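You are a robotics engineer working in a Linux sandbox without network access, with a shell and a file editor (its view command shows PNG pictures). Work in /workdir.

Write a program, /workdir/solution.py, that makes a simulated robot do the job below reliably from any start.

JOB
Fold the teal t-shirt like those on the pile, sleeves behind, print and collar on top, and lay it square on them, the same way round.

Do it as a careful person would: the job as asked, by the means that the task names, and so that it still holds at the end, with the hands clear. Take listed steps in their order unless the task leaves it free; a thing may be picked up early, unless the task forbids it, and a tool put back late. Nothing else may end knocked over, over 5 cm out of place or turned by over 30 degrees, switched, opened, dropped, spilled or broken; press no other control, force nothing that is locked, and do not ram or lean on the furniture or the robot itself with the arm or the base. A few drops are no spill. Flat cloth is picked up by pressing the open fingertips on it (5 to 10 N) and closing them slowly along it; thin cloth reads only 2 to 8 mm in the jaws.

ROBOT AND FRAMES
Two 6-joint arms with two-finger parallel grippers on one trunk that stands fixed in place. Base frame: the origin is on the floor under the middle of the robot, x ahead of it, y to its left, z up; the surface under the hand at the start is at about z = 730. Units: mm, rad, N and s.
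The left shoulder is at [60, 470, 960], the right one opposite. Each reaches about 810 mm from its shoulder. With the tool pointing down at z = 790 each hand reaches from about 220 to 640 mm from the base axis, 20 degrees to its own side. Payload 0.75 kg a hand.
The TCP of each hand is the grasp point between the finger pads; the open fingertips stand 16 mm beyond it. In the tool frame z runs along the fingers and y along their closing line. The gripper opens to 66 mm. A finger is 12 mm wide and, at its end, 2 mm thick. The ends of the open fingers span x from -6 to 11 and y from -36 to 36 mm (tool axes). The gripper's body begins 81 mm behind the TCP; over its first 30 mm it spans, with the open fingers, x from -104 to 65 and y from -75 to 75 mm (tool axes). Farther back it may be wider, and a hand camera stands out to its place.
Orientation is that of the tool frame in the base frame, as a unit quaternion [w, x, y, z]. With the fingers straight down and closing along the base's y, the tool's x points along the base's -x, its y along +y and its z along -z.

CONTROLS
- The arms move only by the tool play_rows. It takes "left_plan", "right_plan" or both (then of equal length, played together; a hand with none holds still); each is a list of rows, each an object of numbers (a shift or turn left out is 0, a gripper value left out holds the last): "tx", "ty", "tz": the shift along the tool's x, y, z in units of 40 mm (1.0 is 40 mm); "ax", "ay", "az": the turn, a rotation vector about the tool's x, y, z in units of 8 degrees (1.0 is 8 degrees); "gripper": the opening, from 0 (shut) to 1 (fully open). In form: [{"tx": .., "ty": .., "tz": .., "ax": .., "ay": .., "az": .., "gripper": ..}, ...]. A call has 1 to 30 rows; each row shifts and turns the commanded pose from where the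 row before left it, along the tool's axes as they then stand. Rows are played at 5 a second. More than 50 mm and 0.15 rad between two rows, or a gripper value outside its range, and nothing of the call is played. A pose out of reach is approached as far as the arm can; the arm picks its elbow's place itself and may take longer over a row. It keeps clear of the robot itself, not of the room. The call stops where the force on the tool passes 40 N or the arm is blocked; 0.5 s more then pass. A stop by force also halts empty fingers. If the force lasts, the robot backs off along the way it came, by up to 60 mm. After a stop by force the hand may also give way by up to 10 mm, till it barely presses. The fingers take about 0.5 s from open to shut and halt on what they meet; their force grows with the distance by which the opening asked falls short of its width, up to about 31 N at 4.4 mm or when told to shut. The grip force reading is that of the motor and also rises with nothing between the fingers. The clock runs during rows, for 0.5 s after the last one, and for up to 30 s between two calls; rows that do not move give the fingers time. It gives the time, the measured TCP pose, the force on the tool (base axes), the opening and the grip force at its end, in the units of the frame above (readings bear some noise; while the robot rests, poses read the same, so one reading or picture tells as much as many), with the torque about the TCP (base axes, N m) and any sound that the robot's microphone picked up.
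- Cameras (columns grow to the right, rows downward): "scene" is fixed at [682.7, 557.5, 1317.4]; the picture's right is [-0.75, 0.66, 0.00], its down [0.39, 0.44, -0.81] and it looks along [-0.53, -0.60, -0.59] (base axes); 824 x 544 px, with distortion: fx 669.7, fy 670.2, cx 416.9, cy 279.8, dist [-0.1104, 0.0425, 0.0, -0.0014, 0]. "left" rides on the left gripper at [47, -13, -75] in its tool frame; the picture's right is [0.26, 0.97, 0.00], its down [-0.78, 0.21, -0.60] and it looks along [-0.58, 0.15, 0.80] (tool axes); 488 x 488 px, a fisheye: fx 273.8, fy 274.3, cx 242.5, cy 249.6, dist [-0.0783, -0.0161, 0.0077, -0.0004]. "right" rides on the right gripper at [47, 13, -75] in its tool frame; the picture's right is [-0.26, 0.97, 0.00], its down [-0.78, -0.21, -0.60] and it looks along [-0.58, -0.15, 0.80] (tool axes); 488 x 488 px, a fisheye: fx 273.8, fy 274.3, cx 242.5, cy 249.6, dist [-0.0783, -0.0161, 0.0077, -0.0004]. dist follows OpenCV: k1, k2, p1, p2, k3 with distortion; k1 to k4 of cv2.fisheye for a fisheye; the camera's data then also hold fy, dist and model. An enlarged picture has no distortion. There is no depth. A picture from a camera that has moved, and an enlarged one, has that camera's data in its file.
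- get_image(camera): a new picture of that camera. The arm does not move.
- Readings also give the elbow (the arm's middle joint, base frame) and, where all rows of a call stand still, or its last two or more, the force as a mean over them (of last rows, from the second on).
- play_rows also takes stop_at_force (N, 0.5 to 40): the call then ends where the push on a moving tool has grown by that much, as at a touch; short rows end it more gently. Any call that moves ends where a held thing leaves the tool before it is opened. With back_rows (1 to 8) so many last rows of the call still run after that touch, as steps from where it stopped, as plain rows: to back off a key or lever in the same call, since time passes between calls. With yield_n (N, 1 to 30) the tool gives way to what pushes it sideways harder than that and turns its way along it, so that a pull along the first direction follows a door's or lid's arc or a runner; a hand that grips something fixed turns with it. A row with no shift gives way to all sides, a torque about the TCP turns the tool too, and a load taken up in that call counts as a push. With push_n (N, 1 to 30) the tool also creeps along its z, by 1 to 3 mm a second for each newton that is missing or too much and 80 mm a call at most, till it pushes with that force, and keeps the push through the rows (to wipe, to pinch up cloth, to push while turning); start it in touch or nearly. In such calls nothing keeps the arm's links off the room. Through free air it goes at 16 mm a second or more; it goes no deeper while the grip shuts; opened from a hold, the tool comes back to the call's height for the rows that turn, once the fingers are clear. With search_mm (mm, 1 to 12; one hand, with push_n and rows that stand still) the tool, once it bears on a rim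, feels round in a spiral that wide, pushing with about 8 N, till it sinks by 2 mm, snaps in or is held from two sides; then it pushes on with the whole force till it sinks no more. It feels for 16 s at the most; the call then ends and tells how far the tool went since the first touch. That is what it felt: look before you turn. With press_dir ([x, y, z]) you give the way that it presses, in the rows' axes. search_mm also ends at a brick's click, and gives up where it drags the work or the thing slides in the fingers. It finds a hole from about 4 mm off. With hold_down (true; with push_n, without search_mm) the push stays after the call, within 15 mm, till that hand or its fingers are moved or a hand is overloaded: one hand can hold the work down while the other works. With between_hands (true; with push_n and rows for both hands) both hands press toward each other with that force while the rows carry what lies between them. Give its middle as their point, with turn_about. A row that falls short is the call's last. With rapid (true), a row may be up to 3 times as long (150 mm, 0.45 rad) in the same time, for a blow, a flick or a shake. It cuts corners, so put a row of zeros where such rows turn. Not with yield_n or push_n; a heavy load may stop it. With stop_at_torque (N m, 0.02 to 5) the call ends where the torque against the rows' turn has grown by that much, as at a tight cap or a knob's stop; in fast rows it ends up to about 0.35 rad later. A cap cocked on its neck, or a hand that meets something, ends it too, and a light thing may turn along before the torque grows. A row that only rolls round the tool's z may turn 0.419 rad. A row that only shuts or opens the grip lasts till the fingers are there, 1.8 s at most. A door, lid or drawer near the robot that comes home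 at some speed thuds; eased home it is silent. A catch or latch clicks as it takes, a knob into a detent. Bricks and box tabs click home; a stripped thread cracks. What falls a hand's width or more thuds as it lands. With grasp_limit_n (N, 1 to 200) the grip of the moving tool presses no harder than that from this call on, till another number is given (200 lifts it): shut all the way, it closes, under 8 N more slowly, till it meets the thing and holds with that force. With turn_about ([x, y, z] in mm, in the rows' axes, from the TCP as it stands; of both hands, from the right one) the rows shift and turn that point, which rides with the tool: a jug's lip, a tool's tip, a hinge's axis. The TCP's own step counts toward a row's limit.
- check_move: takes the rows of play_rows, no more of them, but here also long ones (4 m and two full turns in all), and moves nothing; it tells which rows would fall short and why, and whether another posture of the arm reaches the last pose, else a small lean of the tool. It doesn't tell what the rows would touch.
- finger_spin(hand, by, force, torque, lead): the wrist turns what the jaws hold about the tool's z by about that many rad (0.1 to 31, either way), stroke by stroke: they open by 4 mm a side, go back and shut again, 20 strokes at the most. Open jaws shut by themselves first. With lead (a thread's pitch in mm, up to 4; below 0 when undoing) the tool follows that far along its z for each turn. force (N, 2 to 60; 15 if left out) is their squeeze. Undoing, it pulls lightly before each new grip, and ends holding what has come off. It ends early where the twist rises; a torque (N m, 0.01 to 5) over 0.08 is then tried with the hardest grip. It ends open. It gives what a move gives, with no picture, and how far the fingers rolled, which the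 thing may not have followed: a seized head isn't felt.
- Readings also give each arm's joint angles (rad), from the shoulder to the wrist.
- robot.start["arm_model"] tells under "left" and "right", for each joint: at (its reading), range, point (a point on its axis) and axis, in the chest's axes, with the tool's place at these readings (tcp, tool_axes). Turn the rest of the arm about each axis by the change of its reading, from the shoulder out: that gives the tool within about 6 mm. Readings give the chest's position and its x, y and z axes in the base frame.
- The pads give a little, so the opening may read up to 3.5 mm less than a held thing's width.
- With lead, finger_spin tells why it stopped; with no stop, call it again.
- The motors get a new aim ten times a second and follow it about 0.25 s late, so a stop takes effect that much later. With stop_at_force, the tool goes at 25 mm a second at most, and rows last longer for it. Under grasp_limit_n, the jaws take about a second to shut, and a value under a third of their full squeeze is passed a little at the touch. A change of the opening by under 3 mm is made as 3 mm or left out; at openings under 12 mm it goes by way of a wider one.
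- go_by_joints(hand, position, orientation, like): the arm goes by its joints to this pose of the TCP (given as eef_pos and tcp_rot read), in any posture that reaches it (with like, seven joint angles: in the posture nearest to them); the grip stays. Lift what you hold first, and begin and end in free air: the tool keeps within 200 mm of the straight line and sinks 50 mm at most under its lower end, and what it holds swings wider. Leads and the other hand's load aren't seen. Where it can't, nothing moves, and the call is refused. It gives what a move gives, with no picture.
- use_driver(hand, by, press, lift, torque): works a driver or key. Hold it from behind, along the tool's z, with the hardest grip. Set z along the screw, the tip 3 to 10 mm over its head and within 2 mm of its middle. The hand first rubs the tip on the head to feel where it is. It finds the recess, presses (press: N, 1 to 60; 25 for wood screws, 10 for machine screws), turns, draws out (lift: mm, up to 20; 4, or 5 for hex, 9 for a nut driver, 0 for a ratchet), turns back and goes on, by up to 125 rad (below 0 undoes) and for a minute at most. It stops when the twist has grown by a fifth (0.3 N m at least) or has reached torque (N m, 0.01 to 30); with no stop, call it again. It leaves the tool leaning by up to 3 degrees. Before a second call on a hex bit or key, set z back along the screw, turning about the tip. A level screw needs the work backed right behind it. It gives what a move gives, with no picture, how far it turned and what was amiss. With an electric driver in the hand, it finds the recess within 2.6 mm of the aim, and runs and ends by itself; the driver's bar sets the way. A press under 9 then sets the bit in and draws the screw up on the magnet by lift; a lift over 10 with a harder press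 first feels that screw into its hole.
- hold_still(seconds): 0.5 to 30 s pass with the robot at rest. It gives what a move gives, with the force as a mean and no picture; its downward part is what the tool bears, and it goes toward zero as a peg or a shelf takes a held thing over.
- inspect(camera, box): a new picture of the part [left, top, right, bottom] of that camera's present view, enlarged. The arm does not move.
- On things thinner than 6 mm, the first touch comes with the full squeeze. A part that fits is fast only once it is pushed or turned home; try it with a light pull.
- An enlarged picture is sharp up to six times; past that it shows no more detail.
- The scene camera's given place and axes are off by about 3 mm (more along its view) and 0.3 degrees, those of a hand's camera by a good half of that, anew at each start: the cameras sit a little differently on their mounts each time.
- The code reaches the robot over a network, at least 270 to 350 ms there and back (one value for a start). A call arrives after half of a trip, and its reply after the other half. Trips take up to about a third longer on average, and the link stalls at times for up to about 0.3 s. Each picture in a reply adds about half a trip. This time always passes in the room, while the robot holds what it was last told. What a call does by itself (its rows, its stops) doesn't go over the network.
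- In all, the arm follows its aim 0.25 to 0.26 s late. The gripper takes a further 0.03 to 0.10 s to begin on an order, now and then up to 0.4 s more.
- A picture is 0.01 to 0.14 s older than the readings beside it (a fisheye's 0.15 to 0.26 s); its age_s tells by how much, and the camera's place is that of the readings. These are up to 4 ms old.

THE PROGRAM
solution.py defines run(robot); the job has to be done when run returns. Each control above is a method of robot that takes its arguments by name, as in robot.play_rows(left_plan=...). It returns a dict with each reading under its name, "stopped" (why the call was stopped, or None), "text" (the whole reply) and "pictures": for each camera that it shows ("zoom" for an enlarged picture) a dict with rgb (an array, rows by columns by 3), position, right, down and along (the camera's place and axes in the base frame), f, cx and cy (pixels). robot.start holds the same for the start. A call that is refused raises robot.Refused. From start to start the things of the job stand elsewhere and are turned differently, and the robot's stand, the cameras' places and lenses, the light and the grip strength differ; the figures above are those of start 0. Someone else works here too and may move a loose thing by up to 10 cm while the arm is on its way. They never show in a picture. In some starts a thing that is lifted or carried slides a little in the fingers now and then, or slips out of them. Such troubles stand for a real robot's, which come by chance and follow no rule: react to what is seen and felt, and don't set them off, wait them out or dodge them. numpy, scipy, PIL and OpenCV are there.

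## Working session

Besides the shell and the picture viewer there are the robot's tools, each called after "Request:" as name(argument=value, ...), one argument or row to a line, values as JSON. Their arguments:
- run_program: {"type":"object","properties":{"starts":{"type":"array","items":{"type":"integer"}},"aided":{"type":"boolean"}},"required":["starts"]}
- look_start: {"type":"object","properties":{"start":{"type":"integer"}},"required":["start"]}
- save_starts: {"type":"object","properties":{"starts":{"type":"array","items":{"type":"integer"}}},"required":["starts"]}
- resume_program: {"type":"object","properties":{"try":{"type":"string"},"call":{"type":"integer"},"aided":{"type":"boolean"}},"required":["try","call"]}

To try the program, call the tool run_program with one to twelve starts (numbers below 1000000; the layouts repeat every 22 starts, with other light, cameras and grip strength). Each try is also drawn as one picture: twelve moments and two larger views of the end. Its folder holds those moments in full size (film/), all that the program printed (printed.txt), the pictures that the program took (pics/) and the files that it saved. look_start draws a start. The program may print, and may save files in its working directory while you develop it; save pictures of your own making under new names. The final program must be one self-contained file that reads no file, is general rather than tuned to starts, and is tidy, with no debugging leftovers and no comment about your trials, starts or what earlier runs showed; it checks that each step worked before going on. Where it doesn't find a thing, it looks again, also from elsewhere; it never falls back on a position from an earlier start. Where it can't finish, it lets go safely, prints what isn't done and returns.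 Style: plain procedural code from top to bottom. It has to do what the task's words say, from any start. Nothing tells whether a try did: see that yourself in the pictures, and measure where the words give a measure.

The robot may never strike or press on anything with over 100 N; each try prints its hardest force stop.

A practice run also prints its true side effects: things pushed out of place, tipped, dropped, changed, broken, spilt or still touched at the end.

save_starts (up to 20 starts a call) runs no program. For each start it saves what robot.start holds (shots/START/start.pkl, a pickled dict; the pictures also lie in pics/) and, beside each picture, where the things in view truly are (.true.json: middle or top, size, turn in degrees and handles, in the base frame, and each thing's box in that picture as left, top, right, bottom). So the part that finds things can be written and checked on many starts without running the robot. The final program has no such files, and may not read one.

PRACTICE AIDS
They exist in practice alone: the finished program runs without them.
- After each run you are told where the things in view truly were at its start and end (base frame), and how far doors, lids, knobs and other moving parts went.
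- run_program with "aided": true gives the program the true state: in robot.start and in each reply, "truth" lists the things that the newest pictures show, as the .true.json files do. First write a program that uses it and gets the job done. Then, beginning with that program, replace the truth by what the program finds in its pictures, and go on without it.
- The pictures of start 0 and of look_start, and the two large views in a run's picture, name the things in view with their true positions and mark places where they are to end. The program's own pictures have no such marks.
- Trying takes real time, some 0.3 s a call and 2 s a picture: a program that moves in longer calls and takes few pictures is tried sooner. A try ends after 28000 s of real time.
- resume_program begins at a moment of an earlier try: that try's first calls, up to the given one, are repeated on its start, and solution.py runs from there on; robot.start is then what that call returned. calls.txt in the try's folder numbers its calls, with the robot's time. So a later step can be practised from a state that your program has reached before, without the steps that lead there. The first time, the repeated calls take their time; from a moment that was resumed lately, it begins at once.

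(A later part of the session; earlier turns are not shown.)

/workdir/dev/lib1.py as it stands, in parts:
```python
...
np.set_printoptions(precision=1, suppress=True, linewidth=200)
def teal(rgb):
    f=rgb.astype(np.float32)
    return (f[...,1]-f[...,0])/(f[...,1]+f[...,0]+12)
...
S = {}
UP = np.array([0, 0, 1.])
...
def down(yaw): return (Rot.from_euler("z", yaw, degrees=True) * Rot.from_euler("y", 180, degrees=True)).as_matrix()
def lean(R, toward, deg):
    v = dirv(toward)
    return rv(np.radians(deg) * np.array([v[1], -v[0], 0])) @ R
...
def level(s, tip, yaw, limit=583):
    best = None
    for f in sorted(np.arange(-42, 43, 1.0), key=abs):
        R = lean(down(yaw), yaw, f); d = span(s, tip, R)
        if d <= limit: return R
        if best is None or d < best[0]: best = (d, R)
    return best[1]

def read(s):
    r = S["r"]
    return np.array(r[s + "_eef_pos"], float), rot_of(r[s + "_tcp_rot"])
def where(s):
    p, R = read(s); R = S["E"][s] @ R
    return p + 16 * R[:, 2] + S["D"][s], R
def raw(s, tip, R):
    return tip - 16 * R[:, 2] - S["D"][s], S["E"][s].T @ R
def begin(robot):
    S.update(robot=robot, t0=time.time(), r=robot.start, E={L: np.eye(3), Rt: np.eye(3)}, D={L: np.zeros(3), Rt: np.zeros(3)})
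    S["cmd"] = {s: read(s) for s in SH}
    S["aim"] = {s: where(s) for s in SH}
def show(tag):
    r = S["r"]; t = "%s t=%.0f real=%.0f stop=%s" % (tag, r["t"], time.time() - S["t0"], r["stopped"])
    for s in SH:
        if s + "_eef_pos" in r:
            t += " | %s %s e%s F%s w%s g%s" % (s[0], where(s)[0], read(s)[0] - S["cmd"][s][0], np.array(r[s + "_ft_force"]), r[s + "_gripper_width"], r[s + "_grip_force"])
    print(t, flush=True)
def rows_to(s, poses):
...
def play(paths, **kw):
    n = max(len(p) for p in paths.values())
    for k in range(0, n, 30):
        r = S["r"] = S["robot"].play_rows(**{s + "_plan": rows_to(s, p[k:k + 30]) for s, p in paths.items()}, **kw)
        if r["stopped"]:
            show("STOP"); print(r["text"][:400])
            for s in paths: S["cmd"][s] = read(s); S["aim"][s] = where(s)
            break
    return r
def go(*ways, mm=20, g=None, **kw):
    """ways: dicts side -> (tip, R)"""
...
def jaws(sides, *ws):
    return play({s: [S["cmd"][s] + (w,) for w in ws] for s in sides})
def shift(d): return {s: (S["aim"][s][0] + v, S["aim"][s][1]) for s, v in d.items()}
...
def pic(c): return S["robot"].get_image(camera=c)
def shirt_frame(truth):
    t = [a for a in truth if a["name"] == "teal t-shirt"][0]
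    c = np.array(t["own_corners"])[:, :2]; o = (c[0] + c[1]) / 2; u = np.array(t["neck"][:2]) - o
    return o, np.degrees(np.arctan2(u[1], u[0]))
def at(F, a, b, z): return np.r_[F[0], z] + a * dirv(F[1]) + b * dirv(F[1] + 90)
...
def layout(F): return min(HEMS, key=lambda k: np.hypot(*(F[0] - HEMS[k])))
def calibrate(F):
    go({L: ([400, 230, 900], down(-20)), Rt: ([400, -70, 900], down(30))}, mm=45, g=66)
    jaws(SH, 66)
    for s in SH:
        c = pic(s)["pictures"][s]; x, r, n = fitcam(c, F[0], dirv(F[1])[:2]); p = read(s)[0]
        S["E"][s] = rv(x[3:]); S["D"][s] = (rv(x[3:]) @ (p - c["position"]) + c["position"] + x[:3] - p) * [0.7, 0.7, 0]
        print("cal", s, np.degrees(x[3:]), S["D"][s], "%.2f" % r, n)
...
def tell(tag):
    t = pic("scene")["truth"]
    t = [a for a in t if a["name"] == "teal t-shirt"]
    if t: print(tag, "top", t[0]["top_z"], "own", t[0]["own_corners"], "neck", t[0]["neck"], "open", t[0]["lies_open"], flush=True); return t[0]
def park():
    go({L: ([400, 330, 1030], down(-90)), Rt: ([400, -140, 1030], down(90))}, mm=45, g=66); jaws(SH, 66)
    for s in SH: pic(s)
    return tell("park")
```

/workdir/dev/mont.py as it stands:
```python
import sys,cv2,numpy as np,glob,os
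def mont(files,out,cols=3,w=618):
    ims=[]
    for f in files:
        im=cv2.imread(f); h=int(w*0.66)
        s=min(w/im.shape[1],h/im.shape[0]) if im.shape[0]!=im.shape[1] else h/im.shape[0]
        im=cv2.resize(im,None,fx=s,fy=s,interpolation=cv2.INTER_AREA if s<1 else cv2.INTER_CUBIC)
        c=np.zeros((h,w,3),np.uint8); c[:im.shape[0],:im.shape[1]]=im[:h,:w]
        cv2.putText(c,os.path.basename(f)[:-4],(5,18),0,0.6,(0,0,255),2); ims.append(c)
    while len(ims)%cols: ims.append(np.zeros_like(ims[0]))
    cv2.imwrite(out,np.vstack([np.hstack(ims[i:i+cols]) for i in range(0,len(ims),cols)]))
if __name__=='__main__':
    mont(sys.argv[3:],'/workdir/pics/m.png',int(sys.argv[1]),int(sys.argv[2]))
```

Request:
run_program(
  starts=[0,7,3,15,5,11,2,13],
  aided=true,
)

```text
start 0: the program ran to its end; ended at 40 s after 27 calls; force stops 1, the hardest at 40 N; side effects: none; picture: runs/009_start0/film.png
truly, at the start (base frame, mm): teal t-shirt middle [442.0, 136.0, 732.0], its own corners (two of the hem, then the upper outer ends) [[184.0, 13.0, 732.0], [244.0, 341.0, 732.0], [600.0, 364.0, 733.0], [510.0, -133.0, 733.0]], the middle of its top edge [642.0, 100.0, 732.0], 100% lying open; folded teal t-shirt middle [444.0, -310.0, 761.0], turned -88.0 degrees; folded teal t-shirt middle [455.0, -317.0, 740.0], turned -91.0 degrees
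truly, at the end (base frame, mm): teal t-shirt middle [442.0, 136.0, 732.0], its own corners (two of the hem, then the upper outer ends) [[184.0, 14.0, 732.0], [245.0, 341.0, 732.0], [600.0, 364.0, 733.0], [510.0, -133.0, 732.0]], the middle of its top edge [642.0, 100.0, 732.0], 100% lying open; folded teal t-shirt middle [444.0, -310.0, 761.0], turned -88.0 degrees; folded teal t-shirt middle [455.0, -317.0, 740.0], turned -91.0 degrees
variant 1 22
cal left [ 0.7 -3.  -0.6] [2.6 0.6 0. ] 0.40 553
cal right [-2.7 -2.1  5.7] [ 0.3 -4.2  0. ] 0.53 523
pressed t=8 real=7 stop=None | l [217.   23.5 748.8] e[10.8  3.5 25.8] F[-1.5  7.2  8.5] w22.1 g0.0 | r [493.  -97.2 748.9] e[ 3.2  7.5 25.9] F[5.6 4.5 5.2] w21.6 g0.1
shut t=10 real=11 stop=None | l [216.8  22.8 748.5] e[10.6  2.9 25.5] F[0.9 3.  9.4] w0.0 g23.3 | r [492.3 -98.4 746.1] e[ 2.5  6.4 23.1] F[-5.2 -3.   3.1] w0.0 g24.1
turned t=16 real=18 stop=None | l [322.3 260.5 764.8] e[ 4.4  1.8 14.8] F[ 9.  -8.3 -8.1] w0.0 g23.3 | r [248.8 -36.3 757.1] e[ 1.9 -0.5  7.1] F[ 5.8 12.8 -5.9] w0.0 g24.3
turned top 739.0 own [[184.0, 13.0, 732.0], [244.0, 341.0, 732.0], [600.0, 364.0, 733.0], [510.0, -133.0, 733.0]] neck [642.0, 100.0, 732.0] open 1.0
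laid t=18 real=22 stop=None | l [248.4 263.1 785.9] e[ 7.8  4.4 16.4] F[10.5 -8.8 -6.4] w0.0 g23.8 | r [186.1 -33.6 818.2] e[3.5 2.1 7.9] F[ 4.9 14.6 -4.9] w0.0 g24.2
laid top 739.0 own [[184.0, 13.0, 732.0], [244.0, 341.0, 732.0], [600.0, 364.0, 733.0], [510.0, -133.0, 733.0]] neck [642.0, 100.0, 732.0] open 1.0
folded t=27 real=31 stop=None | l [332.8 258.5 744. ] e[10.3  2.2 25.6] F[0.2 0.2 4.3] w0.0 g22.9 | r [399.2 -34.7 743.2] e[ 1.2  5.8 26.2] F[5.5 5.3 4.2] w0.0 g24.5
folded top 739.0 own [[184.0, 13.0, 732.0], [244.0, 341.0, 732.0], [600.0, 364.0, 733.0], [510.0, -133.0, 733.0]] neck [642.0, 100.0, 732.0] open 1.0
STOP t=31 real=47 stop=stopped in row 7 (right hand): the force on the tool passed its limit at 40 N (the readings are from after the stop); the commanded pose is now the measured one | l [365.5 258.2 761.3] e[ -6.9   1.9 -27.2] F[ 7.4 -3.5  0.7] w15.9 g0.1 | r [437.5 -33.3 773.9] e[-10.6   6.9 -13.2] F[13.2 10.8  0.8] w15.9 g0.0
t: 31.3
left_eef_pos: [370.8, 257.6, 775.2]
left_tcp_rot: [-0.193, 0.677, 0.68, -0.204]
left_ft_force: [7.4, -3.5, 0.7]
left_torque: [0.19, 0.23, -0.03]
left_gripper_width: 15.9
left_grip_force: 0.1
left_joint angles: [0.464, 0.73, 0.0, 1.573, 0.264, 1.36, -1.227]
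left_elbow: [279.0, 361.1, 1144.0]
right_eef_pos: [442.9, -32.1, 788.5]
right_tcp_rot: [-0.229, 0.7, 0.675, -0.04]
right_ft_force: [13.
park top 739.0 own [[184.0, 14.0, 732.0], [245.0, 341.0, 732.0], [600.0, 364.0, 733.0], [510.0, -133.0, 732.0]] neck [642.0, 100.0, 732.0] open 1.0

start 7: the program ran to its end; ended at 39 s after 27 calls; force stops 0; side effects: none; picture: runs/009_start7/film.png
truly, at the start (base frame, mm): teal t-shirt middle [437.0, 138.0, 732.0], its own corners (two of the hem, then the upper outer ends) [[201.0, -23.0, 732.0], [210.0, 310.0, 732.0], [559.0, 387.0, 733.0], [545.0, -117.0, 733.0]], the middle of its top edge [640.0, 133.0, 732.0], 100% lying open; folded teal t-shirt middle [404.0, -375.0, 761.0], turned -82.0 degrees; folded teal t-shirt middle [418.0, -377.0, 740.0], turned -85.0 degrees
truly, at the end (base frame, mm): teal t-shirt middle [437.0, 138.0, 732.0], its own corners (two of the hem, then the upper outer ends) [[201.0, -23.0, 732.0], [210.0, 310.0, 732.0], [559.0, 387.0, 732.0], [545.0, -117.0, 733.0]], the middle of its top edge [640.0, 133.0, 732.0], 100% lying open; folded teal t-shirt middle [404.0, -375.0, 761.0], turned -82.0 degrees; folded teal t-shirt middle [418.0, -377.0, 740.0], turned -85.0 degrees
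variant 1 32
cal left [-2.6 -1.2  6.9] [1.4 1.2 0. ] 0.48 601
cal right [0.6 1.4 0.6] [-1.2 -5.2 -0. ] 0.58 543
pressed t=8 real=9 stop=None | l [230.1  -3.8 746.7] e[ 6.5  3.2 23.7] F[-3.4  9.9  5.7] w32.0 g0.2 | r [522.6 -81.2 747.3] e[ 0.5  4.9 24.3] F[-5.1 -4.6  5. ] w32.0 g0.2
shut t=10 real=12 stop=None | l [230.6  -5.1 746.6] e[ 7.   2.  23.6] F[-2.1  3.5  5.4] w0.0 g18.3 | r [523.5 -82.1 746.6] e[ 1.4  4.1 23.6] F[-4.  -3.2  3.6] w0.0 g18.4
turned t=16 real=20 stop=None | l [328.8 260.8 765.2] e[ 1.   2.1 15.2] F[ 7.5 -6.5 -8.7] w0.0 g18.0 | r [258.8 -38.2 757.4] e[ 1.9 -2.5  7.4] F[ 5.2 10.1 -7.6] w0.0 g18.1
turned top 739.0 own [[201.0, -23.0, 732.0], [210.0, 310.0, 732.0], [559.0, 387.0, 733.0], [545.0, -117.0, 733.0]] neck [640.0, 133.0, 732.0] open 1.0
laid t=19 real=24 stop=None | l [252.6 262.4 781.2] e[ 3.9  3.6 17.4] F[ 8.4 -8.8 -7.6] w0.0 g18.5 | r [193.4 -35.3 813.8] e[2.7 0.4 9.3] F[ 5.3 13.8 -5.7] w0.0 g17.4
laid top 739.0 own [[201.0, -23.0, 732.0], [210.0, 310.0, 732.0], [559.0, 387.0, 733.0], [545.0, -117.0, 733.0]] neck [640.0, 133.0, 732.0] open 1.0
folded t=26 real=32 stop=None | l [320.1 259.2 743.4] e[ 5.9  2.6 27.3] F[-4.9  3.7  4.6] w0.0 g18.2 | r [390.8 -33.  746. ] e[ 2.4  5.9 27. ] F[2.4 3.5 4.2] w0.0 g18.1
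folded top 739.0 own [[201.0, -23.0, 732.0], [210.0, 310.0, 732.0], [559.0, 387.0, 733.0], [545.0, -117.0, 733.0]] neck [640.0, 133.0, 732.0] open 1.0
park top 739.0 own [[201.0, -23.0, 732.0], [210.0, 310.0, 732.0], [559.0, 387.0, 732.0], [545.0, -117.0, 733.0]] neck [640.0, 133.0, 732.0] open 1.0

start 3: the program ran to its end; ended at 37 s after 21 calls; force stops 0; side effects: none; picture: runs/009_start3/film.png
truly, at the start (base frame, mm): teal t-shirt middle [459.0, 137.0, 732.0], its own corners (two of the hem, then the upper outer ends) [[206.0, 5.0, 732.0], [254.0, 335.0, 732.0], [609.0, 371.0, 733.0], [537.0, -129.0, 733.0]], the middle of its top edge [660.0, 108.0, 732.0], 100% lying open
truly, at the end (base frame, mm): teal t-shirt middle [447.0, 172.0, 733.0], its own corners (two of the hem, then the upper outer ends) [[230.0, -3.0, 732.0], [233.0, 330.0, 732.0], [491.0, 422.0, 731.0], [591.0, -62.0, 732.0]], the middle of its top edge [633.0, 202.0, 732.0], 98% lying open; folded teal t-shirt middle [484.0, -367.0, 761.0], turned -97.0 degrees; folded teal t-shirt middle [493.0, -382.0, 740.0], turned -100.0 degrees
variant 2 22
cal left [ 2.8 -2.  -1.1] [1.7 2.2 0. ] 0.41 566
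cal right [ 3.8 -0.4  1.2] [0.1 2.9 0. ] 0.46 643
pressed t=8 real=9 stop=None | l [636.1 262.7 734.4] e[ 6.7 -1.5 11.4] F[ 8.6 -2.4  9.1] w22.2 g0.1 | r [239.9  23.9 736.3] e[ 2.7  5.1 13.3] F[1.2 2.2 4.7] w22.2 g0.0
shut t=15 real=55 stop=None | l [636.1 262.3 734.5] e[ 6.7 -1.9 11.5] F[-2.4  0.8  9.7] w0.0 g2.4 | r [239.2  22.8 734.3] e[ 2.   4.  11.3] F[ 0.4 -1.8  4.8] w0.0 g24.8
turned t=24 real=99 stop=None | l [271.5 310.7 748.1] e[ 1.7  2.5 -3.9] F[  8.8  -4.4 -10.2] w0.0 g0.1 | r [565.  -45.7 759. ] e[0.1 1.3 7. ] F[-18.6 -16.2   4.4] w0.0 g24.9
turned top 755.0 own [[230.0, -3.0, 732.0], [233.0, 330.0, 732.0], [491.0, 422.0, 731.0], [591.0, -62.0, 732.0]] neck [633.0, 202.0, 732.0] open 0.98
park top 755.0 own [[230.0, -3.0, 732.0], [233.0, 330.0, 732.0], [491.0, 422.0, 731.0], [591.0, -62.0, 732.0]] neck [633.0, 202.0, 732.0] open 0.98

start 15: the program ran to its end; ended at 38 s after 21 calls; force stops 0; side effects: none; picture: runs/009_start15/film.png
truly, at the start (base frame, mm): teal t-shirt middle [456.0, 175.0, 732.0], its own corners (two of the hem, then the upper outer ends) [[221.0, 14.0, 732.0], [228.0, 347.0, 732.0], [577.0, 425.0, 733.0], [565.0, -80.0, 733.0]], the middle of its top edge [659.0, 170.0, 732.0], 100% lying open; folded teal t-shirt middle [395.0, -294.0, 761.0], turned -100.0 degrees; folded teal t-shirt middle [403.0, -309.0, 740.0], turned -102.0 degrees
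truly, at the end (base frame, mm): teal t-shirt middle [433.0, 170.0, 735.0], its own corners (two of the hem, then the upper outer ends) [[586.0, -67.0, 733.0], [271.0, -2.0, 732.0], [240.0, 326.0, 733.0], [661.0, 263.0, 732.0]], the middle of its top edge [410.0, 352.0, 732.0], 82% lying open; folded teal t-shirt middle [395.0, -294.0, 761.0], turned -100.0 degrees; folded teal t-shirt middle [403.0, -309.0, 740.0], turned -102.0 degrees
variant 2 32
cal left [-0.7  0.1  1. ] [-0.2  0.   0. ] 0.48 616
cal right [ 0.5  0.  -1.1] [ 0.1 -0.2  0. ] 0.52 576
pressed t=8 real=9 stop=None | l [615.4 319.3 732.1] e[-0.6 -1.9  9.1] F[-23.4   5.6  12.4] w32.0 g0.0 | r [252.8  36.8 732.4] e[3.2 1.7 9.4] F[2.1 2.7 4.6] w32.0 g0.0
shut t=16 real=75 stop=None | l [618.6 317.4 732.2] e[ 2.5 -3.8  9.2] F[-5.7  0.9  8.6] w2.0 g29.5 | r [252.8  37.1 731.9] e[3.1 2.  8.9] F[-0.4 -5.   6. ] w5.0 g6.2
turned t=25 real=167 stop=None | l [273.6 310.8 751.5] e[ 3.7  2.7 -0.5] F[ 9.2 -7.  -6.3] w1.7 g29.9 | r [563.6 -46.3 755. ] e[-1.3  0.6  3. ] F[-5.4 -4.4  3.6] w4.6 g4.7
turned top 765.0 own [[574.0, -67.0, 745.0], [271.0, -2.0, 732.0], [239.0, 326.0, 733.0], [661.0, 263.0, 732.0]] neck [409.0, 352.0, 732.0] open 0.82
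park top 760.0 own [[586.0, -67.0, 733.0], [271.0, -2.0, 732.0], [240.0, 326.0, 733.0], [661.0, 263.0, 732.0]] neck [410.0, 352.0, 732.0] open 0.82

start 5: the program ran to its end; ended at 47 s after 29 calls; force stops 0; side effects: none; picture: runs/009_start5/film.png
truly, at the start (base frame, mm): teal t-shirt middle [450.0, 81.0, 732.0], its own corners (two of the hem, then the upper outer ends) [[196.0, -49.0, 732.0], [246.0, 281.0, 732.0], [602.0, 313.0, 733.0], [525.0, -186.0, 733.0]], the middle of its top edge [651.0, 50.0, 732.0], 100% lying open; folded teal t-shirt middle [332.0, -309.0, 761.0], turned -104.0 degrees; folded teal t-shirt middle [339.0, -321.0, 740.0], turned -107.0 degrees
truly, at the end (base frame, mm): teal t-shirt middle [456.0, 79.0, 732.0], its own corners (two of the hem, then the upper outer ends) [[217.0, -64.0, 732.0], [245.0, 268.0, 732.0], [602.0, 314.0, 732.0], [525.0, -182.0, 732.0]], the middle of its top edge [652.0, 53.0, 732.0], 100% lying open; folded teal t-shirt middle [332.0, -309.0, 761.0], turned -104.0 degrees; folded teal t-shirt middle [339.0, -321.0, 740.0], turned -107.0 degrees
variant 3 22
cal left [-2.2  1.8  1.4] [-1.6  5.9  0. ] 0.56 668
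cal right [ 0.7 -2.6 -0.9] [2.1 0.4 0. ] 0.39 524
pressed t=8 real=8 stop=None | l [226.  -35.5 745.7] e[ 7.   7.1 22.7] F[-4.5 17.9  4.3] w22.0 g0.2 | r [ 505.4 -150.2  746.6] e[-1.2  7.2 23.6] F[-9.1 -6.4  4.6] w22.0 g0.1
shut t=10 real=11 stop=None | l [226.6 -37.1 745.4] e[ 7.5  5.5 22.4] F[-0.7  1.1  3.6] w0.0 g21.3 | r [ 505.8 -150.1  745.7] e[-0.9  7.3 22.7] F[-13.   -8.2   2.9] w0.0 g20.9
hung t=15 real=16 stop=None | l [255.4  35.6 987.2] e[4.  1.  3.2] F[-1.   1.3 -6.7] w0.0 g21.8 | r [ 544.5   -9.6 1050.3] e[ 2.9  1.3 -4.3] F[11.6  8.7  0.4] w0.0 g21.2
hung top 738.0 own [[196.0, -49.0, 732.0], [246.0, 281.0, 732.0], [602.0, 313.0, 733.0], [525.0, -186.0, 733.0]] neck [651.0, 50.0, 732.0] open 1.0
turned t=21 real=21 stop=None | l [ 561.9  259.3 1008.9] e[ 1.8  0.7 24.9] F[-26.   10.  -11.2] w0.0 g21.6 | r [ 561.9  -34.6 1059. ] e[2.2 1.1 4.2] F[19.  16.2  7.6] w0.0 g21.5
turned top 738.0 own [[196.0, -49.0, 732.0], [246.0, 281.0, 732.0], [602.0, 313.0, 733.0], [525.0, -186.0, 733.0]] neck [651.0, 50.0, 732.0] open 1.0
laid t=26 real=25 stop=None | l [252.7 263.2 798.8] e[ 6.6  4.6 22.9] F[ 6.9 -7.1 -2.2] w0.0 g21.1 | r [199.1 -30.3 854.5] e[ 2.9  4.8 28.4] F[1.3 2.7 5.1] w0.0 g20.7
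laid top 738.0 own [[196.0, -49.0, 732.0], [246.0, 281.0, 732.0], [602.0, 313.0, 733.0], [525.0, -186.0, 733.0]] neck [651.0, 50.0, 732.0] open 1.0
folded t=34 real=33 stop=None | l [329.8 259.1 743.2] e[ 5.6  4.1 27.4] F[-2.2  2.7  3.6] w0.0 g21.3 | r [398.3 -34.8 741.9] e[-0.6  7.  28.3] F[6.4 5.5 3.8] w0.0 g21.3
folded top 738.0 own [[196.0, -49.0, 732.0], [246.0, 281.0, 732.0], [602.0, 313.0, 733.0], [525.0, -186.0, 733.0]] neck [651.0, 50.0, 732.0] open 1.0
park top 745.0 own [[217.0, -64.0, 732.0], [245.0, 268.0, 732.0], [602.0, 314.0, 732.0], [525.0, -182.0, 732.0]] neck [652.0, 53.0, 732.0] open 1.0

start 11: the program ran to its end; ended at 50 s after 29 calls; force stops 0; side effects: none; picture: runs/009_start11/film.png
truly, at the start (base frame, mm): teal t-shirt middle [501.0, 135.0, 732.0], its own corners (two of the hem, then the upper outer ends) [[248.0, 4.0, 732.0], [296.0, 334.0, 732.0], [652.0, 368.0, 733.0], [577.0, -131.0, 732.0]], the middle of its top edge [702.0, 105.0, 732.0], 100% lying open; folded teal t-shirt middle [501.0, -345.0, 761.0], turned -88.0 degrees; folded teal t-shirt middle [512.0, -352.0, 740.0], turned -91.0 degrees
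truly, at the end (base frame, mm): teal t-shirt middle [460.0, 186.0, 742.0], its own corners (two of the hem, then the upper outer ends) [[273.0, 305.0, 733.0], [454.0, 306.0, 736.0], [586.0, 336.0, 732.0], [423.0, 88.0, 731.0]], the middle of its top edge [600.0, 83.0, 732.0], 51% lying open; folded teal t-shirt middle [501.0, -345.0, 761.0], turned -88.0 degrees; folded teal t-shirt middle [512.0, -352.0, 740.0], turned -91.0 degrees
variant 3 32
cal left [1.2 1.3 0.2] [-0.3  1.7  0. ] 1.03 878
cal right [-0.1 -0.3  0.9] [-0.6 -3.   0. ] 0.40 650
pressed t=8 real=13 stop=None | l [277.7  16.8 733.4] e[ 6.3  1.  10.4] F[-5.3 13.1 14.6] w31.9 g0.0 | r [560.8 -92.7 734.5] e[-1.9  6.5 11.5] F[-19.7 -16.4   9.5] w32.0 g0.0
shut t=15 real=74 stop=None | l [278.7  13.7 733.7] e[ 7.2 -2.  10.7] F[-4.8  9.9 10.8] w5.3 g4.4 | r [564.3 -92.4 734.4] e[ 1.4  6.7 11.4] F[-11.5 -10.6   6.2] w0.0 g25.8
hung t=20 real=109 stop=None | l [301.6  90.  959.7] e[ -1.5   2.5 -14.3] F[-0.9  0.1 -7.7] w2.9 g32.8 | r [ 599.1   42.7 1013.7] e[  5.5  -0.7 -30.5] F[ 7.5  7.1 -3.3] w0.0 g25.9
hung top 970.0 own [[274.0, 87.0, 957.0], [239.0, 220.0, 732.0], [586.0, 336.0, 732.0], [414.0, -95.0, 733.0]] neck [609.0, 81.0, 732.0] open 0.69
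turned t=25 real=153 stop=None | l [557.4 258.  975.3] e[-2.7 -0.5  1.3] F[-21.2   9.   -7. ] w2.7 g32.6 | r [ 562.7  -36.5 1024.4] e[  3.1  -0.7 -20.3] F[-3.5 -3.8 -7.9] w0.0 g26.0
turned top 982.0 own [[546.0, 290.0, 970.0], [503.0, 304.0, 733.0], [586.0, 336.0, 732.0], [430.0, 90.0, 731.0]] neck [607.0, 82.0, 732.0] open 0.39
laid t=31 real=190 stop=None | l [261.2 256.6 772.8] e[ 7.8 -1.9  3.9] F[ 2.7 -2.   5.6] w2.7 g33.0 | r [208.1 -33.1 827.3] e[4.9 2.  8.2] F[1.9 2.8 3.4] w0.0 g25.9
laid top 783.0 own [[251.0, 293.0, 768.0], [451.0, 307.0, 736.0], [586.0, 336.0, 732.0], [423.0, 88.0, 731.0]] neck [601.0, 83.0, 732.0] open 0.51
folded t=38 real=238 stop=None | l [320.3 259.6 741.9] e[4.6 2.  3.9] F[-6.5  4.9  6.9] w2.6 g32.9 | r [389.5 -34.6 741.4] e[-1.3  0.6  5.3] F[-19.3 -18.9   5.4] w0.0 g25.7
folded top 782.0 own [[310.0, 291.0, 748.0], [451.0, 307.0, 736.0], [586.0, 336.0, 732.0], [423.0, 88.0, 731.0]] neck [600.0, 83.0, 732.0] open 0.49
park top 782.0 own [[273.0, 305.0, 733.0], [454.0, 306.0, 736.0], [586.0, 336.0, 732.0], [423.0, 88.0, 731.0]] neck [600.0, 83.0, 732.0] open 0.51

start 2: the program ran to its end; ended at 49 s after 29 calls; force stops 0; side effects: none; picture: runs/009_start2/film.png
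truly, at the start (base frame, mm): teal t-shirt middle [415.0, 166.0, 732.0], its own corners (two of the hem, then the upper outer ends) [[188.0, -7.0, 732.0], [179.0, 326.0, 732.0], [523.0, 422.0, 733.0], [537.0, -83.0, 733.0]], the middle of its top edge [618.0, 172.0, 732.0], 100% lying open; folded teal t-shirt middle [310.0, -302.0, 761.0], turned -85.0 degrees; folded teal t-shirt middle [324.0, -307.0, 740.0], turned -88.0 degrees
truly, at the end (base frame, mm): teal t-shirt middle [415.0, 166.0, 732.0], its own corners (two of the hem, then the upper outer ends) [[188.0, -7.0, 732.0], [179.0, 326.0, 732.0], [523.0, 422.0, 733.0], [537.0, -83.0, 733.0]], the middle of its top edge [618.0, 172.0, 732.0], 100% lying open; folded teal t-shirt middle [310.0, -302.0, 761.0], turned -85.0 degrees; folded teal t-shirt middle [324.0, -307.0, 740.0], turned -88.0 degrees
variant 4 22
cal left [-1.2 -0.1  2.9] [0.3 1.  0. ] 0.50 600
cal right [0.6 0.2 2.2] [-1.7 -0.8 -0. ] 0.48 500
pressed t=8 real=8 stop=None | l [219.7   9.  750.1] e[13.2  3.7 27.1] F[1. 0. 5.] w22.0 g0.0 | r [512.  -51.  750.2] e[-0.8  7.8 27.2] F[1.4 0.8 3.6] w22.0 g0.1
shut t=10 real=12 stop=None | l [219.2   9.7 748.1] e[12.7  4.4 25.1] F[-2.1  7.3  4.1] w0.0 g22.8 | r [512.4 -53.4 745.9] e[-0.5  5.5 22.8] F[8.9 9.3 2. ] w0.0 g23.8
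hung t=16 real=19 stop=None | l [ 249.6   82.4 1164.4] e[ 4.5  2.  25.4] F[-10.1  19.5 -17.3] w0.0 g22.7 | r [ 539.    89.  1223.1] e[ 0.2  0.3 13.3] F[-12.  -19.5  -9.8] w0.0 g23.6
hung top 738.0 own [[188.0, -7.0, 732.0], [179.0, 326.0, 732.0], [523.0, 422.0, 733.0], [537.0, -83.0, 733.0]] neck [618.0, 172.0, 732.0] open 1.0
turned t=21 real=25 stop=None | l [ 623.5  262.  1164.9] e[ 3.5  3.5 25.9] F[ 3.  -3.   6.8] w0.0 g22.6 | r [ 625.4  -29.1 1206.4] e[ 5.5  6.4 -3.1] F[23.5 20.8 11.6] w0.0 g23.4
turned top 738.0 own [[188.0, -7.0, 732.0], [179.0, 326.0, 732.0], [523.0, 422.0, 733.0], [537.0, -83.0, 733.0]] neck [618.0, 172.0, 732.0] open 1.0
laid t=28 real=34 stop=None | l [256.  258.2 802.7] e[ 9.6 -0.1 26.8] F[ 2.2 -1.2  5.7] w0.0 g23.0 | r [198.2 -31.2 851.6] e[ 2.1  4.  25.5] F[-0.1 -1.5  2.9] w0.0 g24.2
laid top 738.0 own [[188.0, -7.0, 732.0], [179.0, 326.0, 732.0], [523.0, 422.0, 733.0], [537.0, -83.0, 733.0]] neck [618.0, 172.0, 732.0] open 1.0
folded t=36 real=42 stop=None | l [332.7 258.1 744.5] e[11.1  1.4 27. ] F[-0.3  0.7  4.8] w0.0 g22.8 | r [398.5 -33.1 741.8] e[-0.8  7.8 27.4] F[4.5 5.  4.3] w0.0 g23.4
folded top 738.0 own [[188.0, -7.0, 732.0], [179.0, 326.0, 732.0], [523.0, 422.0, 733.0], [537.0, -83.0, 733.0]] neck [618.0, 172.0, 732.0] open 1.0
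park top 738.0 own [[188.0, -7.0, 732.0], [179.0, 326.0, 732.0], [523.0, 422.0, 733.0], [537.0, -83.0, 733.0]] neck [618.0, 172.0, 732.0] open 1.0

start 13: the program ran to its end; ended at 51 s after 29 calls; force stops 0; side effects: none; picture: runs/009_start13/film.png
truly, at the start (base frame, mm): teal t-shirt middle [452.0, 151.0, 732.0], its own corners (two of the hem, then the upper outer ends) [[242.0, -42.0, 732.0], [202.0, 289.0, 732.0], [536.0, 415.0, 733.0], [596.0, -86.0, 733.0]], the middle of its top edge [653.0, 175.0, 732.0], 100% lying open; folded teal t-shirt middle [436.0, -301.0, 761.0], turned -75.0 degrees; folded teal t-shirt middle [449.0, -300.0, 740.0], turned -77.0 degrees
truly, at the end (base frame, mm): teal t-shirt middle [460.0, -26.0, 748.0], its own corners (two of the hem, then the upper outer ends) [[460.0, -33.0, 735.0], [555.0, 63.0, 732.0], [629.0, -21.0, 731.0], [375.0, -59.0, 774.0]], the middle of its top edge [432.0, -64.0, 734.0], 31% lying open; folded teal t-shirt middle [436.0, -301.0, 761.0], turned -75.0 degrees; folded teal t-shirt middle [449.0, -300.0, 740.0], turned -77.0 degrees
variant 4 32
cal left [ 1.7 -6.2 -5.9] [ 5.4 -2.3 -0. ] 0.43 555
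cal right [-0.5 -1.1  1.3] [ 0.7 -0.6  0. ] 0.43 655
pressed t=8 real=15 stop=None | l [268.4 -23.3 736.1] e[ 8.3  0.3 13.1] F[-6.7 18.2 16.4] w32.6 g0.9 | r [570.6 -51.5 735.8] e[-0.4  5.1 12.8] F[-18.1 -16.6  10.1] w32.0 g0.1
shut t=12 real=40 stop=None | l [268.6 -26.2 735.3] e[ 8.5 -2.5 12.3] F[-0.5  4.8 12.1] w0.0 g23.8 | r [572.6 -50.7 735.8] e[ 1.5  5.8 12.7] F[-7.5 -6.3  8.4] w2.0 g30.1
hung t=18 real=86 stop=None | l [ 297.7   43.2 1113.4] e[ -0.7  -5.1 -15.5] F[-2.7  5.1 -9.8] w0.0 g23.4 | r [ 592.3   79.2 1198.8] e[ 1.8 -3.5 -1.2] F[-17.1 -25.   -9.1] w2.0 g29.9
hung top 1210.0 own [[633.0, 54.0, 884.0], [525.0, 68.0, 732.0], [613.0, 129.0, 756.0], [593.0, 59.0, 1182.0]] neck [661.0, 35.0, 997.0] open 0.14
turned t=24 real=115 stop=None | l [ 616.4  257.5 1130.3] e[-3.4 -1.   1.4] F[-24.2   8.4 -14.3] w0.0 g23.7 | r [ 628.9  -33.7 1168.7] e[  9.    2.  -30.5] F[ 0.3 -1.7 -8.9] w1.7 g30.4
turned top 1179.0 own [[621.0, -66.0, 869.0], [561.0, 63.0, 732.0], [652.0, 4.0, 731.0], [621.0, -38.0, 1137.0]] neck [671.0, -54.0, 956.0] open 0.14
laid t=31 real=151 stop=None | l [257.7 257.  773.5] e[ 4.3 -1.4  4.6] F[-1.1  2.   3.9] w0.0 g23.4 | r [206.  -35.6 823.4] e[ 2.9 -0.2  4.3] F[ -3.4 -12.4   0.6] w1.7 g30.2
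laid top 829.0 own [[431.0, -40.0, 735.0], [548.0, 62.0, 732.0], [614.0, -24.0, 731.0], [217.0, -21.0, 803.0]] neck [397.0, -63.0, 737.0] open 0.37
folded t=38 real=189 stop=None | l [317.8 258.4 743.3] e[ 0.2 -0.6  4.3] F[-9.2  3.5  5.8] w0.0 g23.8 | r [388.6 -34.5 742.6] e[-1.9  2.1  5.6] F[-17.1 -16.    7.3] w1.7 g30.1
folded top 790.0 own [[432.0, -40.0, 734.0], [548.0, 62.0, 732.0], [614.0, -24.0, 731.0], [369.0, -32.0, 761.0]] neck [399.0, -62.0, 734.0] open 0.32
park top 809.0 own [[460.0, -33.0, 735.0], [555.0, 63.0, 732.0], [629.0, -21.0, 731.0], [375.0, -59.0, 774.0]] neck [432.0, -64.0, 734.0] open 0.31
```

```bash
cd /workdir; head -c 2500 runs/009_start7/calls.txt; echo; cd dev; python3 mont.py 4 480 ../runs/009_start15/film/{04,05,06,07,08,09,10,11}*.png
```

```text
1 1.7 s play_rows
2 2.7 s play_rows
3 3.0 s get_image
4 3.5 s get_image
5 6.5 s play_rows
6 7.5 s play_rows
7 7.8 s get_image
8 8.3 s get_image
9 9.8 s play_rows
10 10.1 s get_image
11 10.5 s get_image
12 16.3 s play_rows
13 16.6 s get_image
14 18.6 s play_rows
15 18.9 s get_image
16 25.0 s play_rows
17 26.2 s play_rows
18 26.5 s get_image
19 26.9 s get_image
20 27.4 s get_image
21 28.7 s play_rows
22 30.6 s play_rows
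23 36.6 s play_rows
24 37.6 s play_rows
25 37.9 s get_image
26 38.3 s get_image
27 38.8 s get_image
```

View /workdir/pics/m.png

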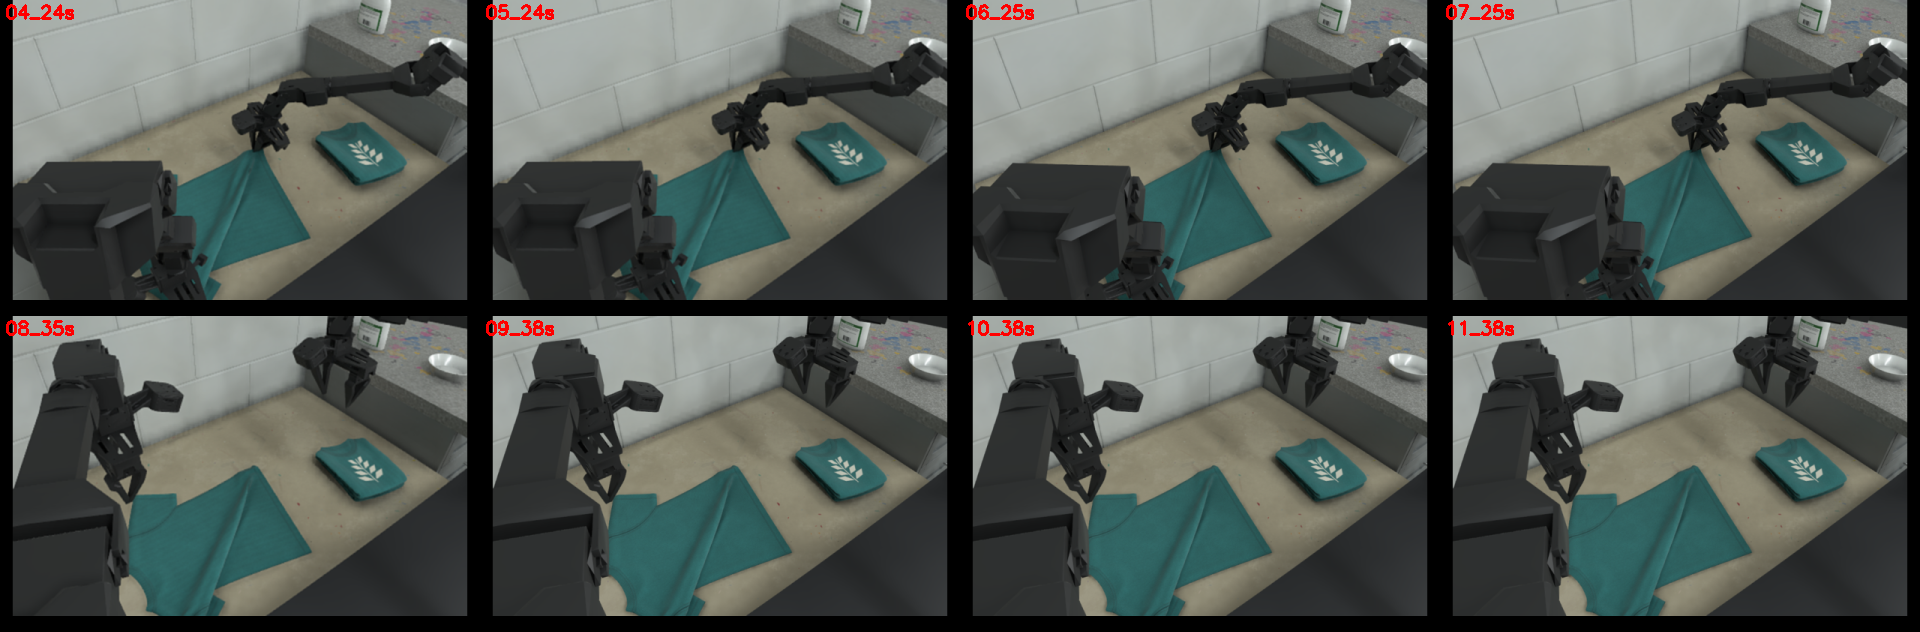

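```bash
cd /workdir/dev; cat > crop.py <<'E'
import sys,cv2,numpy as np,os
ims=[]
for f in sys.argv[2:]:
    im=cv2.imread(f); c=im[130:330,130:360]; c=cv2.resize(c,None,fx=1.5,fy=1.5,interpolation=cv2.INTER_CUBIC)
    cv2.putText(c,f.split('/')[-3][4:]+' '+os.path.basename(f)[:-4],(3,14),0,0.5,(0,0,255),1); ims.append(c)
n=int(sys.argv[1])
while len(ims)%n: ims.append(np.zeros_like(ims[0]))
cv2.imwrite('/workdir/pics/m.png',np.vstack([np.hstack(ims[i:i+n]) for i in range(0,len(ims),n)]))
E
python3 crop.py 4 $(for s in 3 15 11 13; do echo ../runs/009_start$s/pics/{007_left,010_left,008_right,011_right}.png; done)
```

```text
[ WARN:0@0.007] global loadsave.cpp:275 findDecoder imread_('../runs/009_start3/pics/007_left.png'): can't open/read file: check file path/integrity
Traceback (most recent call last):
  File "/workdir/dev/crop.py", line 4, in <module>
    im=cv2.imread(f); c=im[130:330,130:360]; c=cv2.resize(c,None,fx=1.5,fy=1.5,interpolation=cv2.INTER_CUBIC)
                        ~~^^^^^^^^^^^^^^^^^
TypeError: 'NoneType' object is not subscriptable
```

View /workdir/pics/m.png

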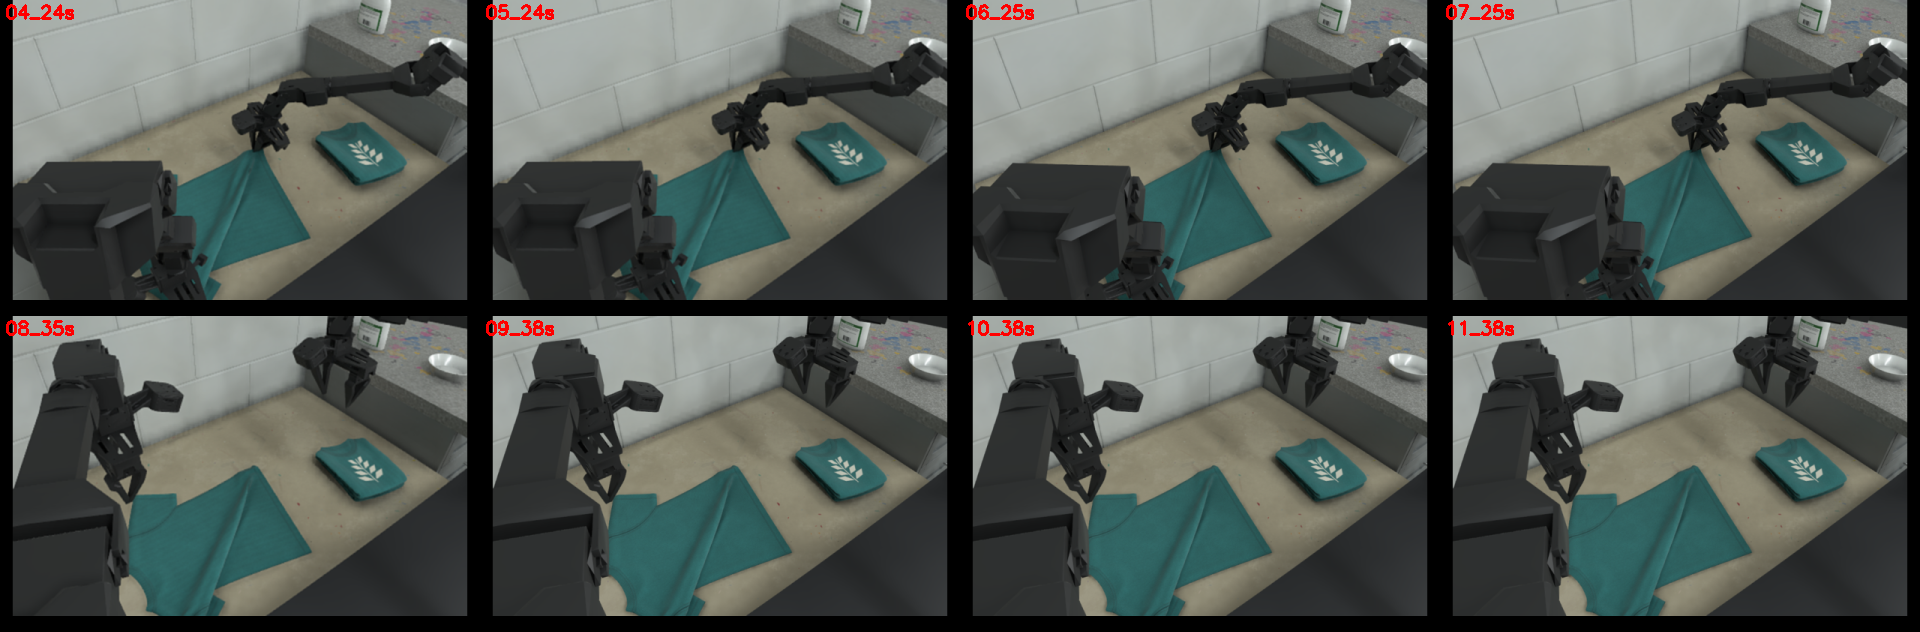

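```bash
cd /workdir/dev; ls ../runs/009_start3/pics/*.png | xargs -n1 basename | tr '\n' ' '; python3 crop.py 4 $(for s in 3 15 11 13; do ls ../runs/009_start$s/pics/*_left.png | sed -n 3,4p; ls ../runs/009_start$s/pics/*_right.png | sed -n 3,4p; done)
```

```text
000_left.png 000_right.png 000_scene.png 003_left.png 004_right.png 008_left.png 009_right.png 012_left.png 013_right.png 017_scene.png 023_left.png 024_right.png 025_scene.png 
```

View /workdir/pics/m.png

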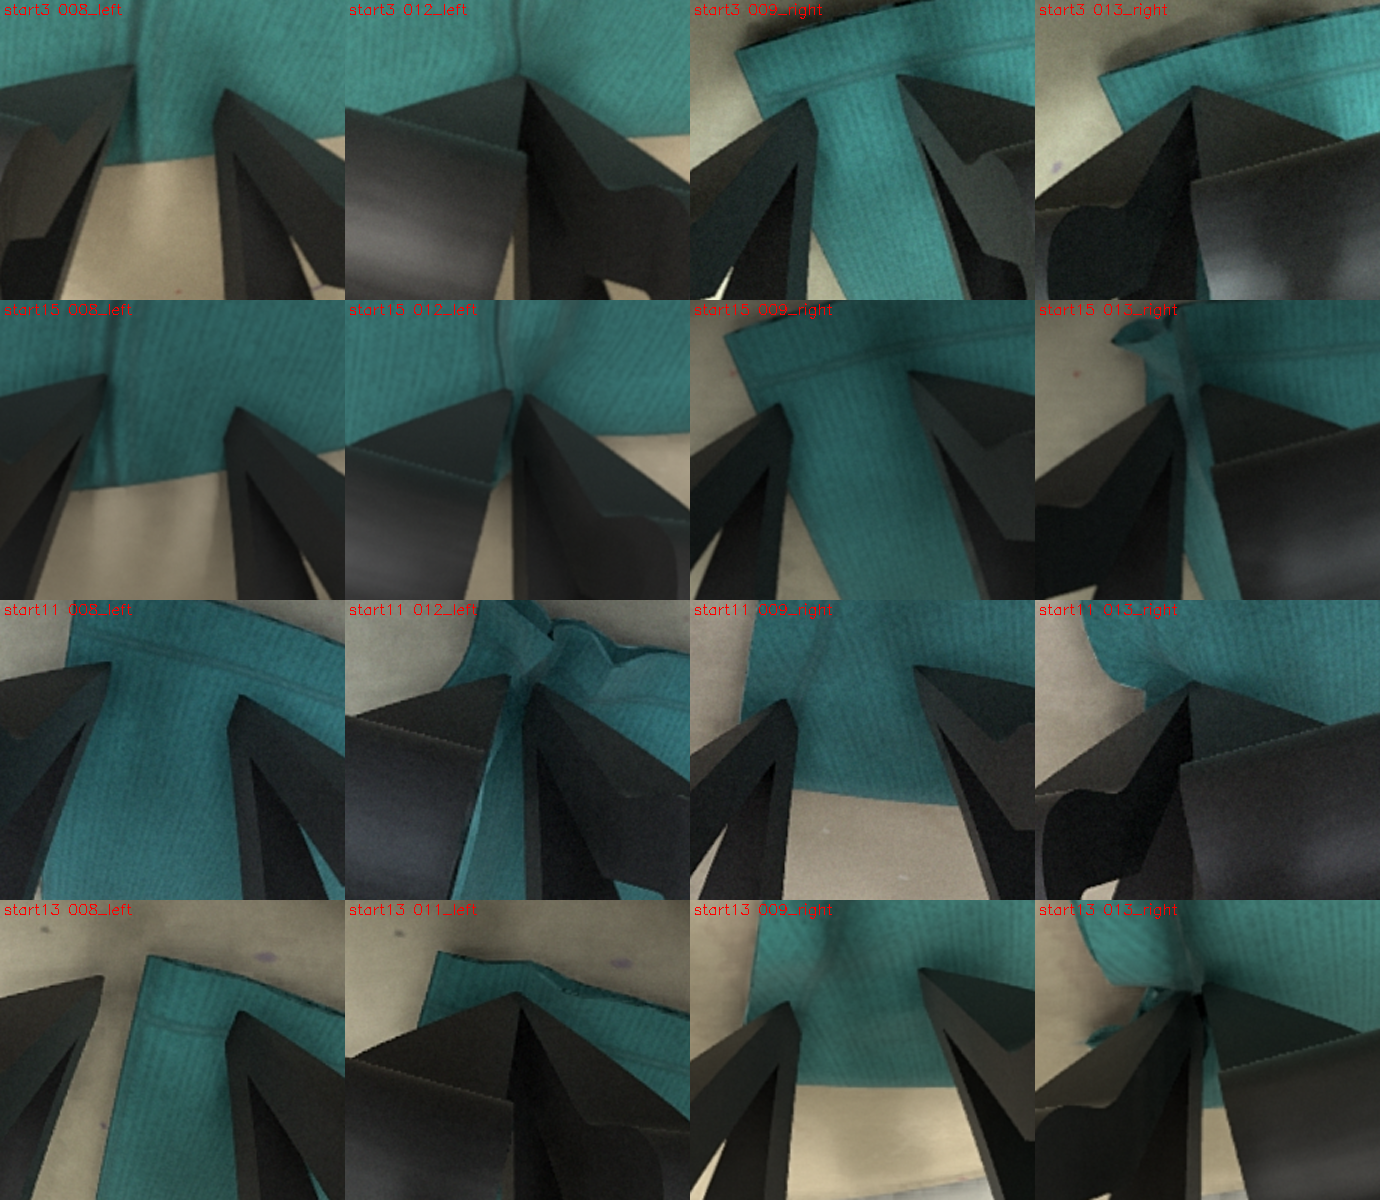

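```bash
cd /workdir/dev; python3 - <<'E'
s=open('lib1.py').read()
s=s.replace('''def teal(rgb):''','''def print(*a, flush=True):
    with open("log.txt", "a") as f: f.write(" ".join(str(x) for x in a) + "\\n")
def teal(rgb):''')
s=s.replace('''        if r["stopped"]:
            show("STOP")''','''        with open("text.txt", "a") as f: f.write("---- %d rows\\n" % len(next(iter(paths.values()))[k:k + 30]) + "\\n".join(l for l in r["text"].split("\\n") if not l.startswith(("left_", "right_", "chest", "truth"))) + "\\n")
        if r["stopped"]:
            show("STOP")''')
open('lib1.py','w').write(s)
E
cat > e6.py <<'E'

def check(s, *ways):
    keep = S["cmd"][s]
    rows = rows_to(s, [raw(s, np.asarray(t, float), R) + (None,) for t, R in ways]); S["cmd"][s] = keep
    return S["robot"].check_move(**{s + "_plan": rows})["text"]

def run(robot):
    begin(robot)
    F = shirt_frame(robot.start["truth"]); k = layout(F)
    if k == 7:
        for yaw in (0, -90, 180, 90):
            for ln in (0, 15, 30):
                R = lean(down(yaw if yaw != 180 else 179), 180, ln)
                print("CHECK", yaw, ln, check(L, ((350, 200, 900), down(yaw / 2)), ((350, 200, 900), R), *[((x, 200, 722), R) for x in range(300, 150, -10)])[:330])
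        go({L: ((215, 200, 830), down(0))}); r = go({L: ((215, 200, 740), down(0))}, mm=10); print(r["text"]); show("near")
        return
    calibrate(F)
    rng = np.random.default_rng(k)
    spots = [{L: (110, 100, 90), Rt: (110, -100, 90)}, {L: (330, 94, 0), Rt: (200, -94, 0)}, {L: (190, 160, 0), Rt: (60, -160, 0)}, {L: (310, 230, 31), Rt: (310, -230, 0)}]
    for sp in spots:
        F = shirt_frame(pic("scene")["truth"])
        w = rng.choice([34, 44, 56]); depth = rng.choice([6, 12]); n = rng.choice([1, 3, 6])
        goal = {}
        for s, (a, b, y) in sp.items():
            if abs(b) > 150: b -= np.sign(b) * w / 2
            t = at(F, a, b, 730); goal[s] = (t, level(s, t, F[1] + (y if s == Rt or y < 90 else -y)))
        go({s: (t + 80 * UP, R) for s, (t, R) in goal.items()}, {s: (t + 20 * UP, R) for s, (t, R) in goal.items()}, mm=40, g=w)
        go({s: (t + (t - where(s)[0]) * [1, 1, 0] - depth * UP, R) for s, (t, R) in goal.items()}, mm=10); show("pressed")
        f = [S["r"][s + "_ft_force"][2] for s in goal]; t0 = S["r"]["t"]
        for s in goal: pic(s)
        jaws(goal, *np.linspace(w, 0, n + 1)[1:]); show("shut"); w1 = [S["r"][s + "_gripper_width"] for s in goal]; t1 = S["r"]["t"]
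        for s in goal: pic(s)
        go(shift({s: 45 * UP for s in goal})); show("up")
        print("RES", k, sp[L], "w", w, "d", depth, "n", n, "f", f, "dt %.1f" % (t1 - t0), "shut", w1, "up", [S["r"][s + "_gripper_width"] for s in goal], "g", [S["r"][s + "_grip_force"] for s in goal], tell("up")["top_z"])
        go(shift({s: -42 * UP for s in goal})); jaws(goal, w / 2, w); go(shift({s: 80 * UP for s in goal}), mm=30); tell("after")
    park()
E
cat lib1.py e6.py > ../solution.py
```

```text
(no output)
```

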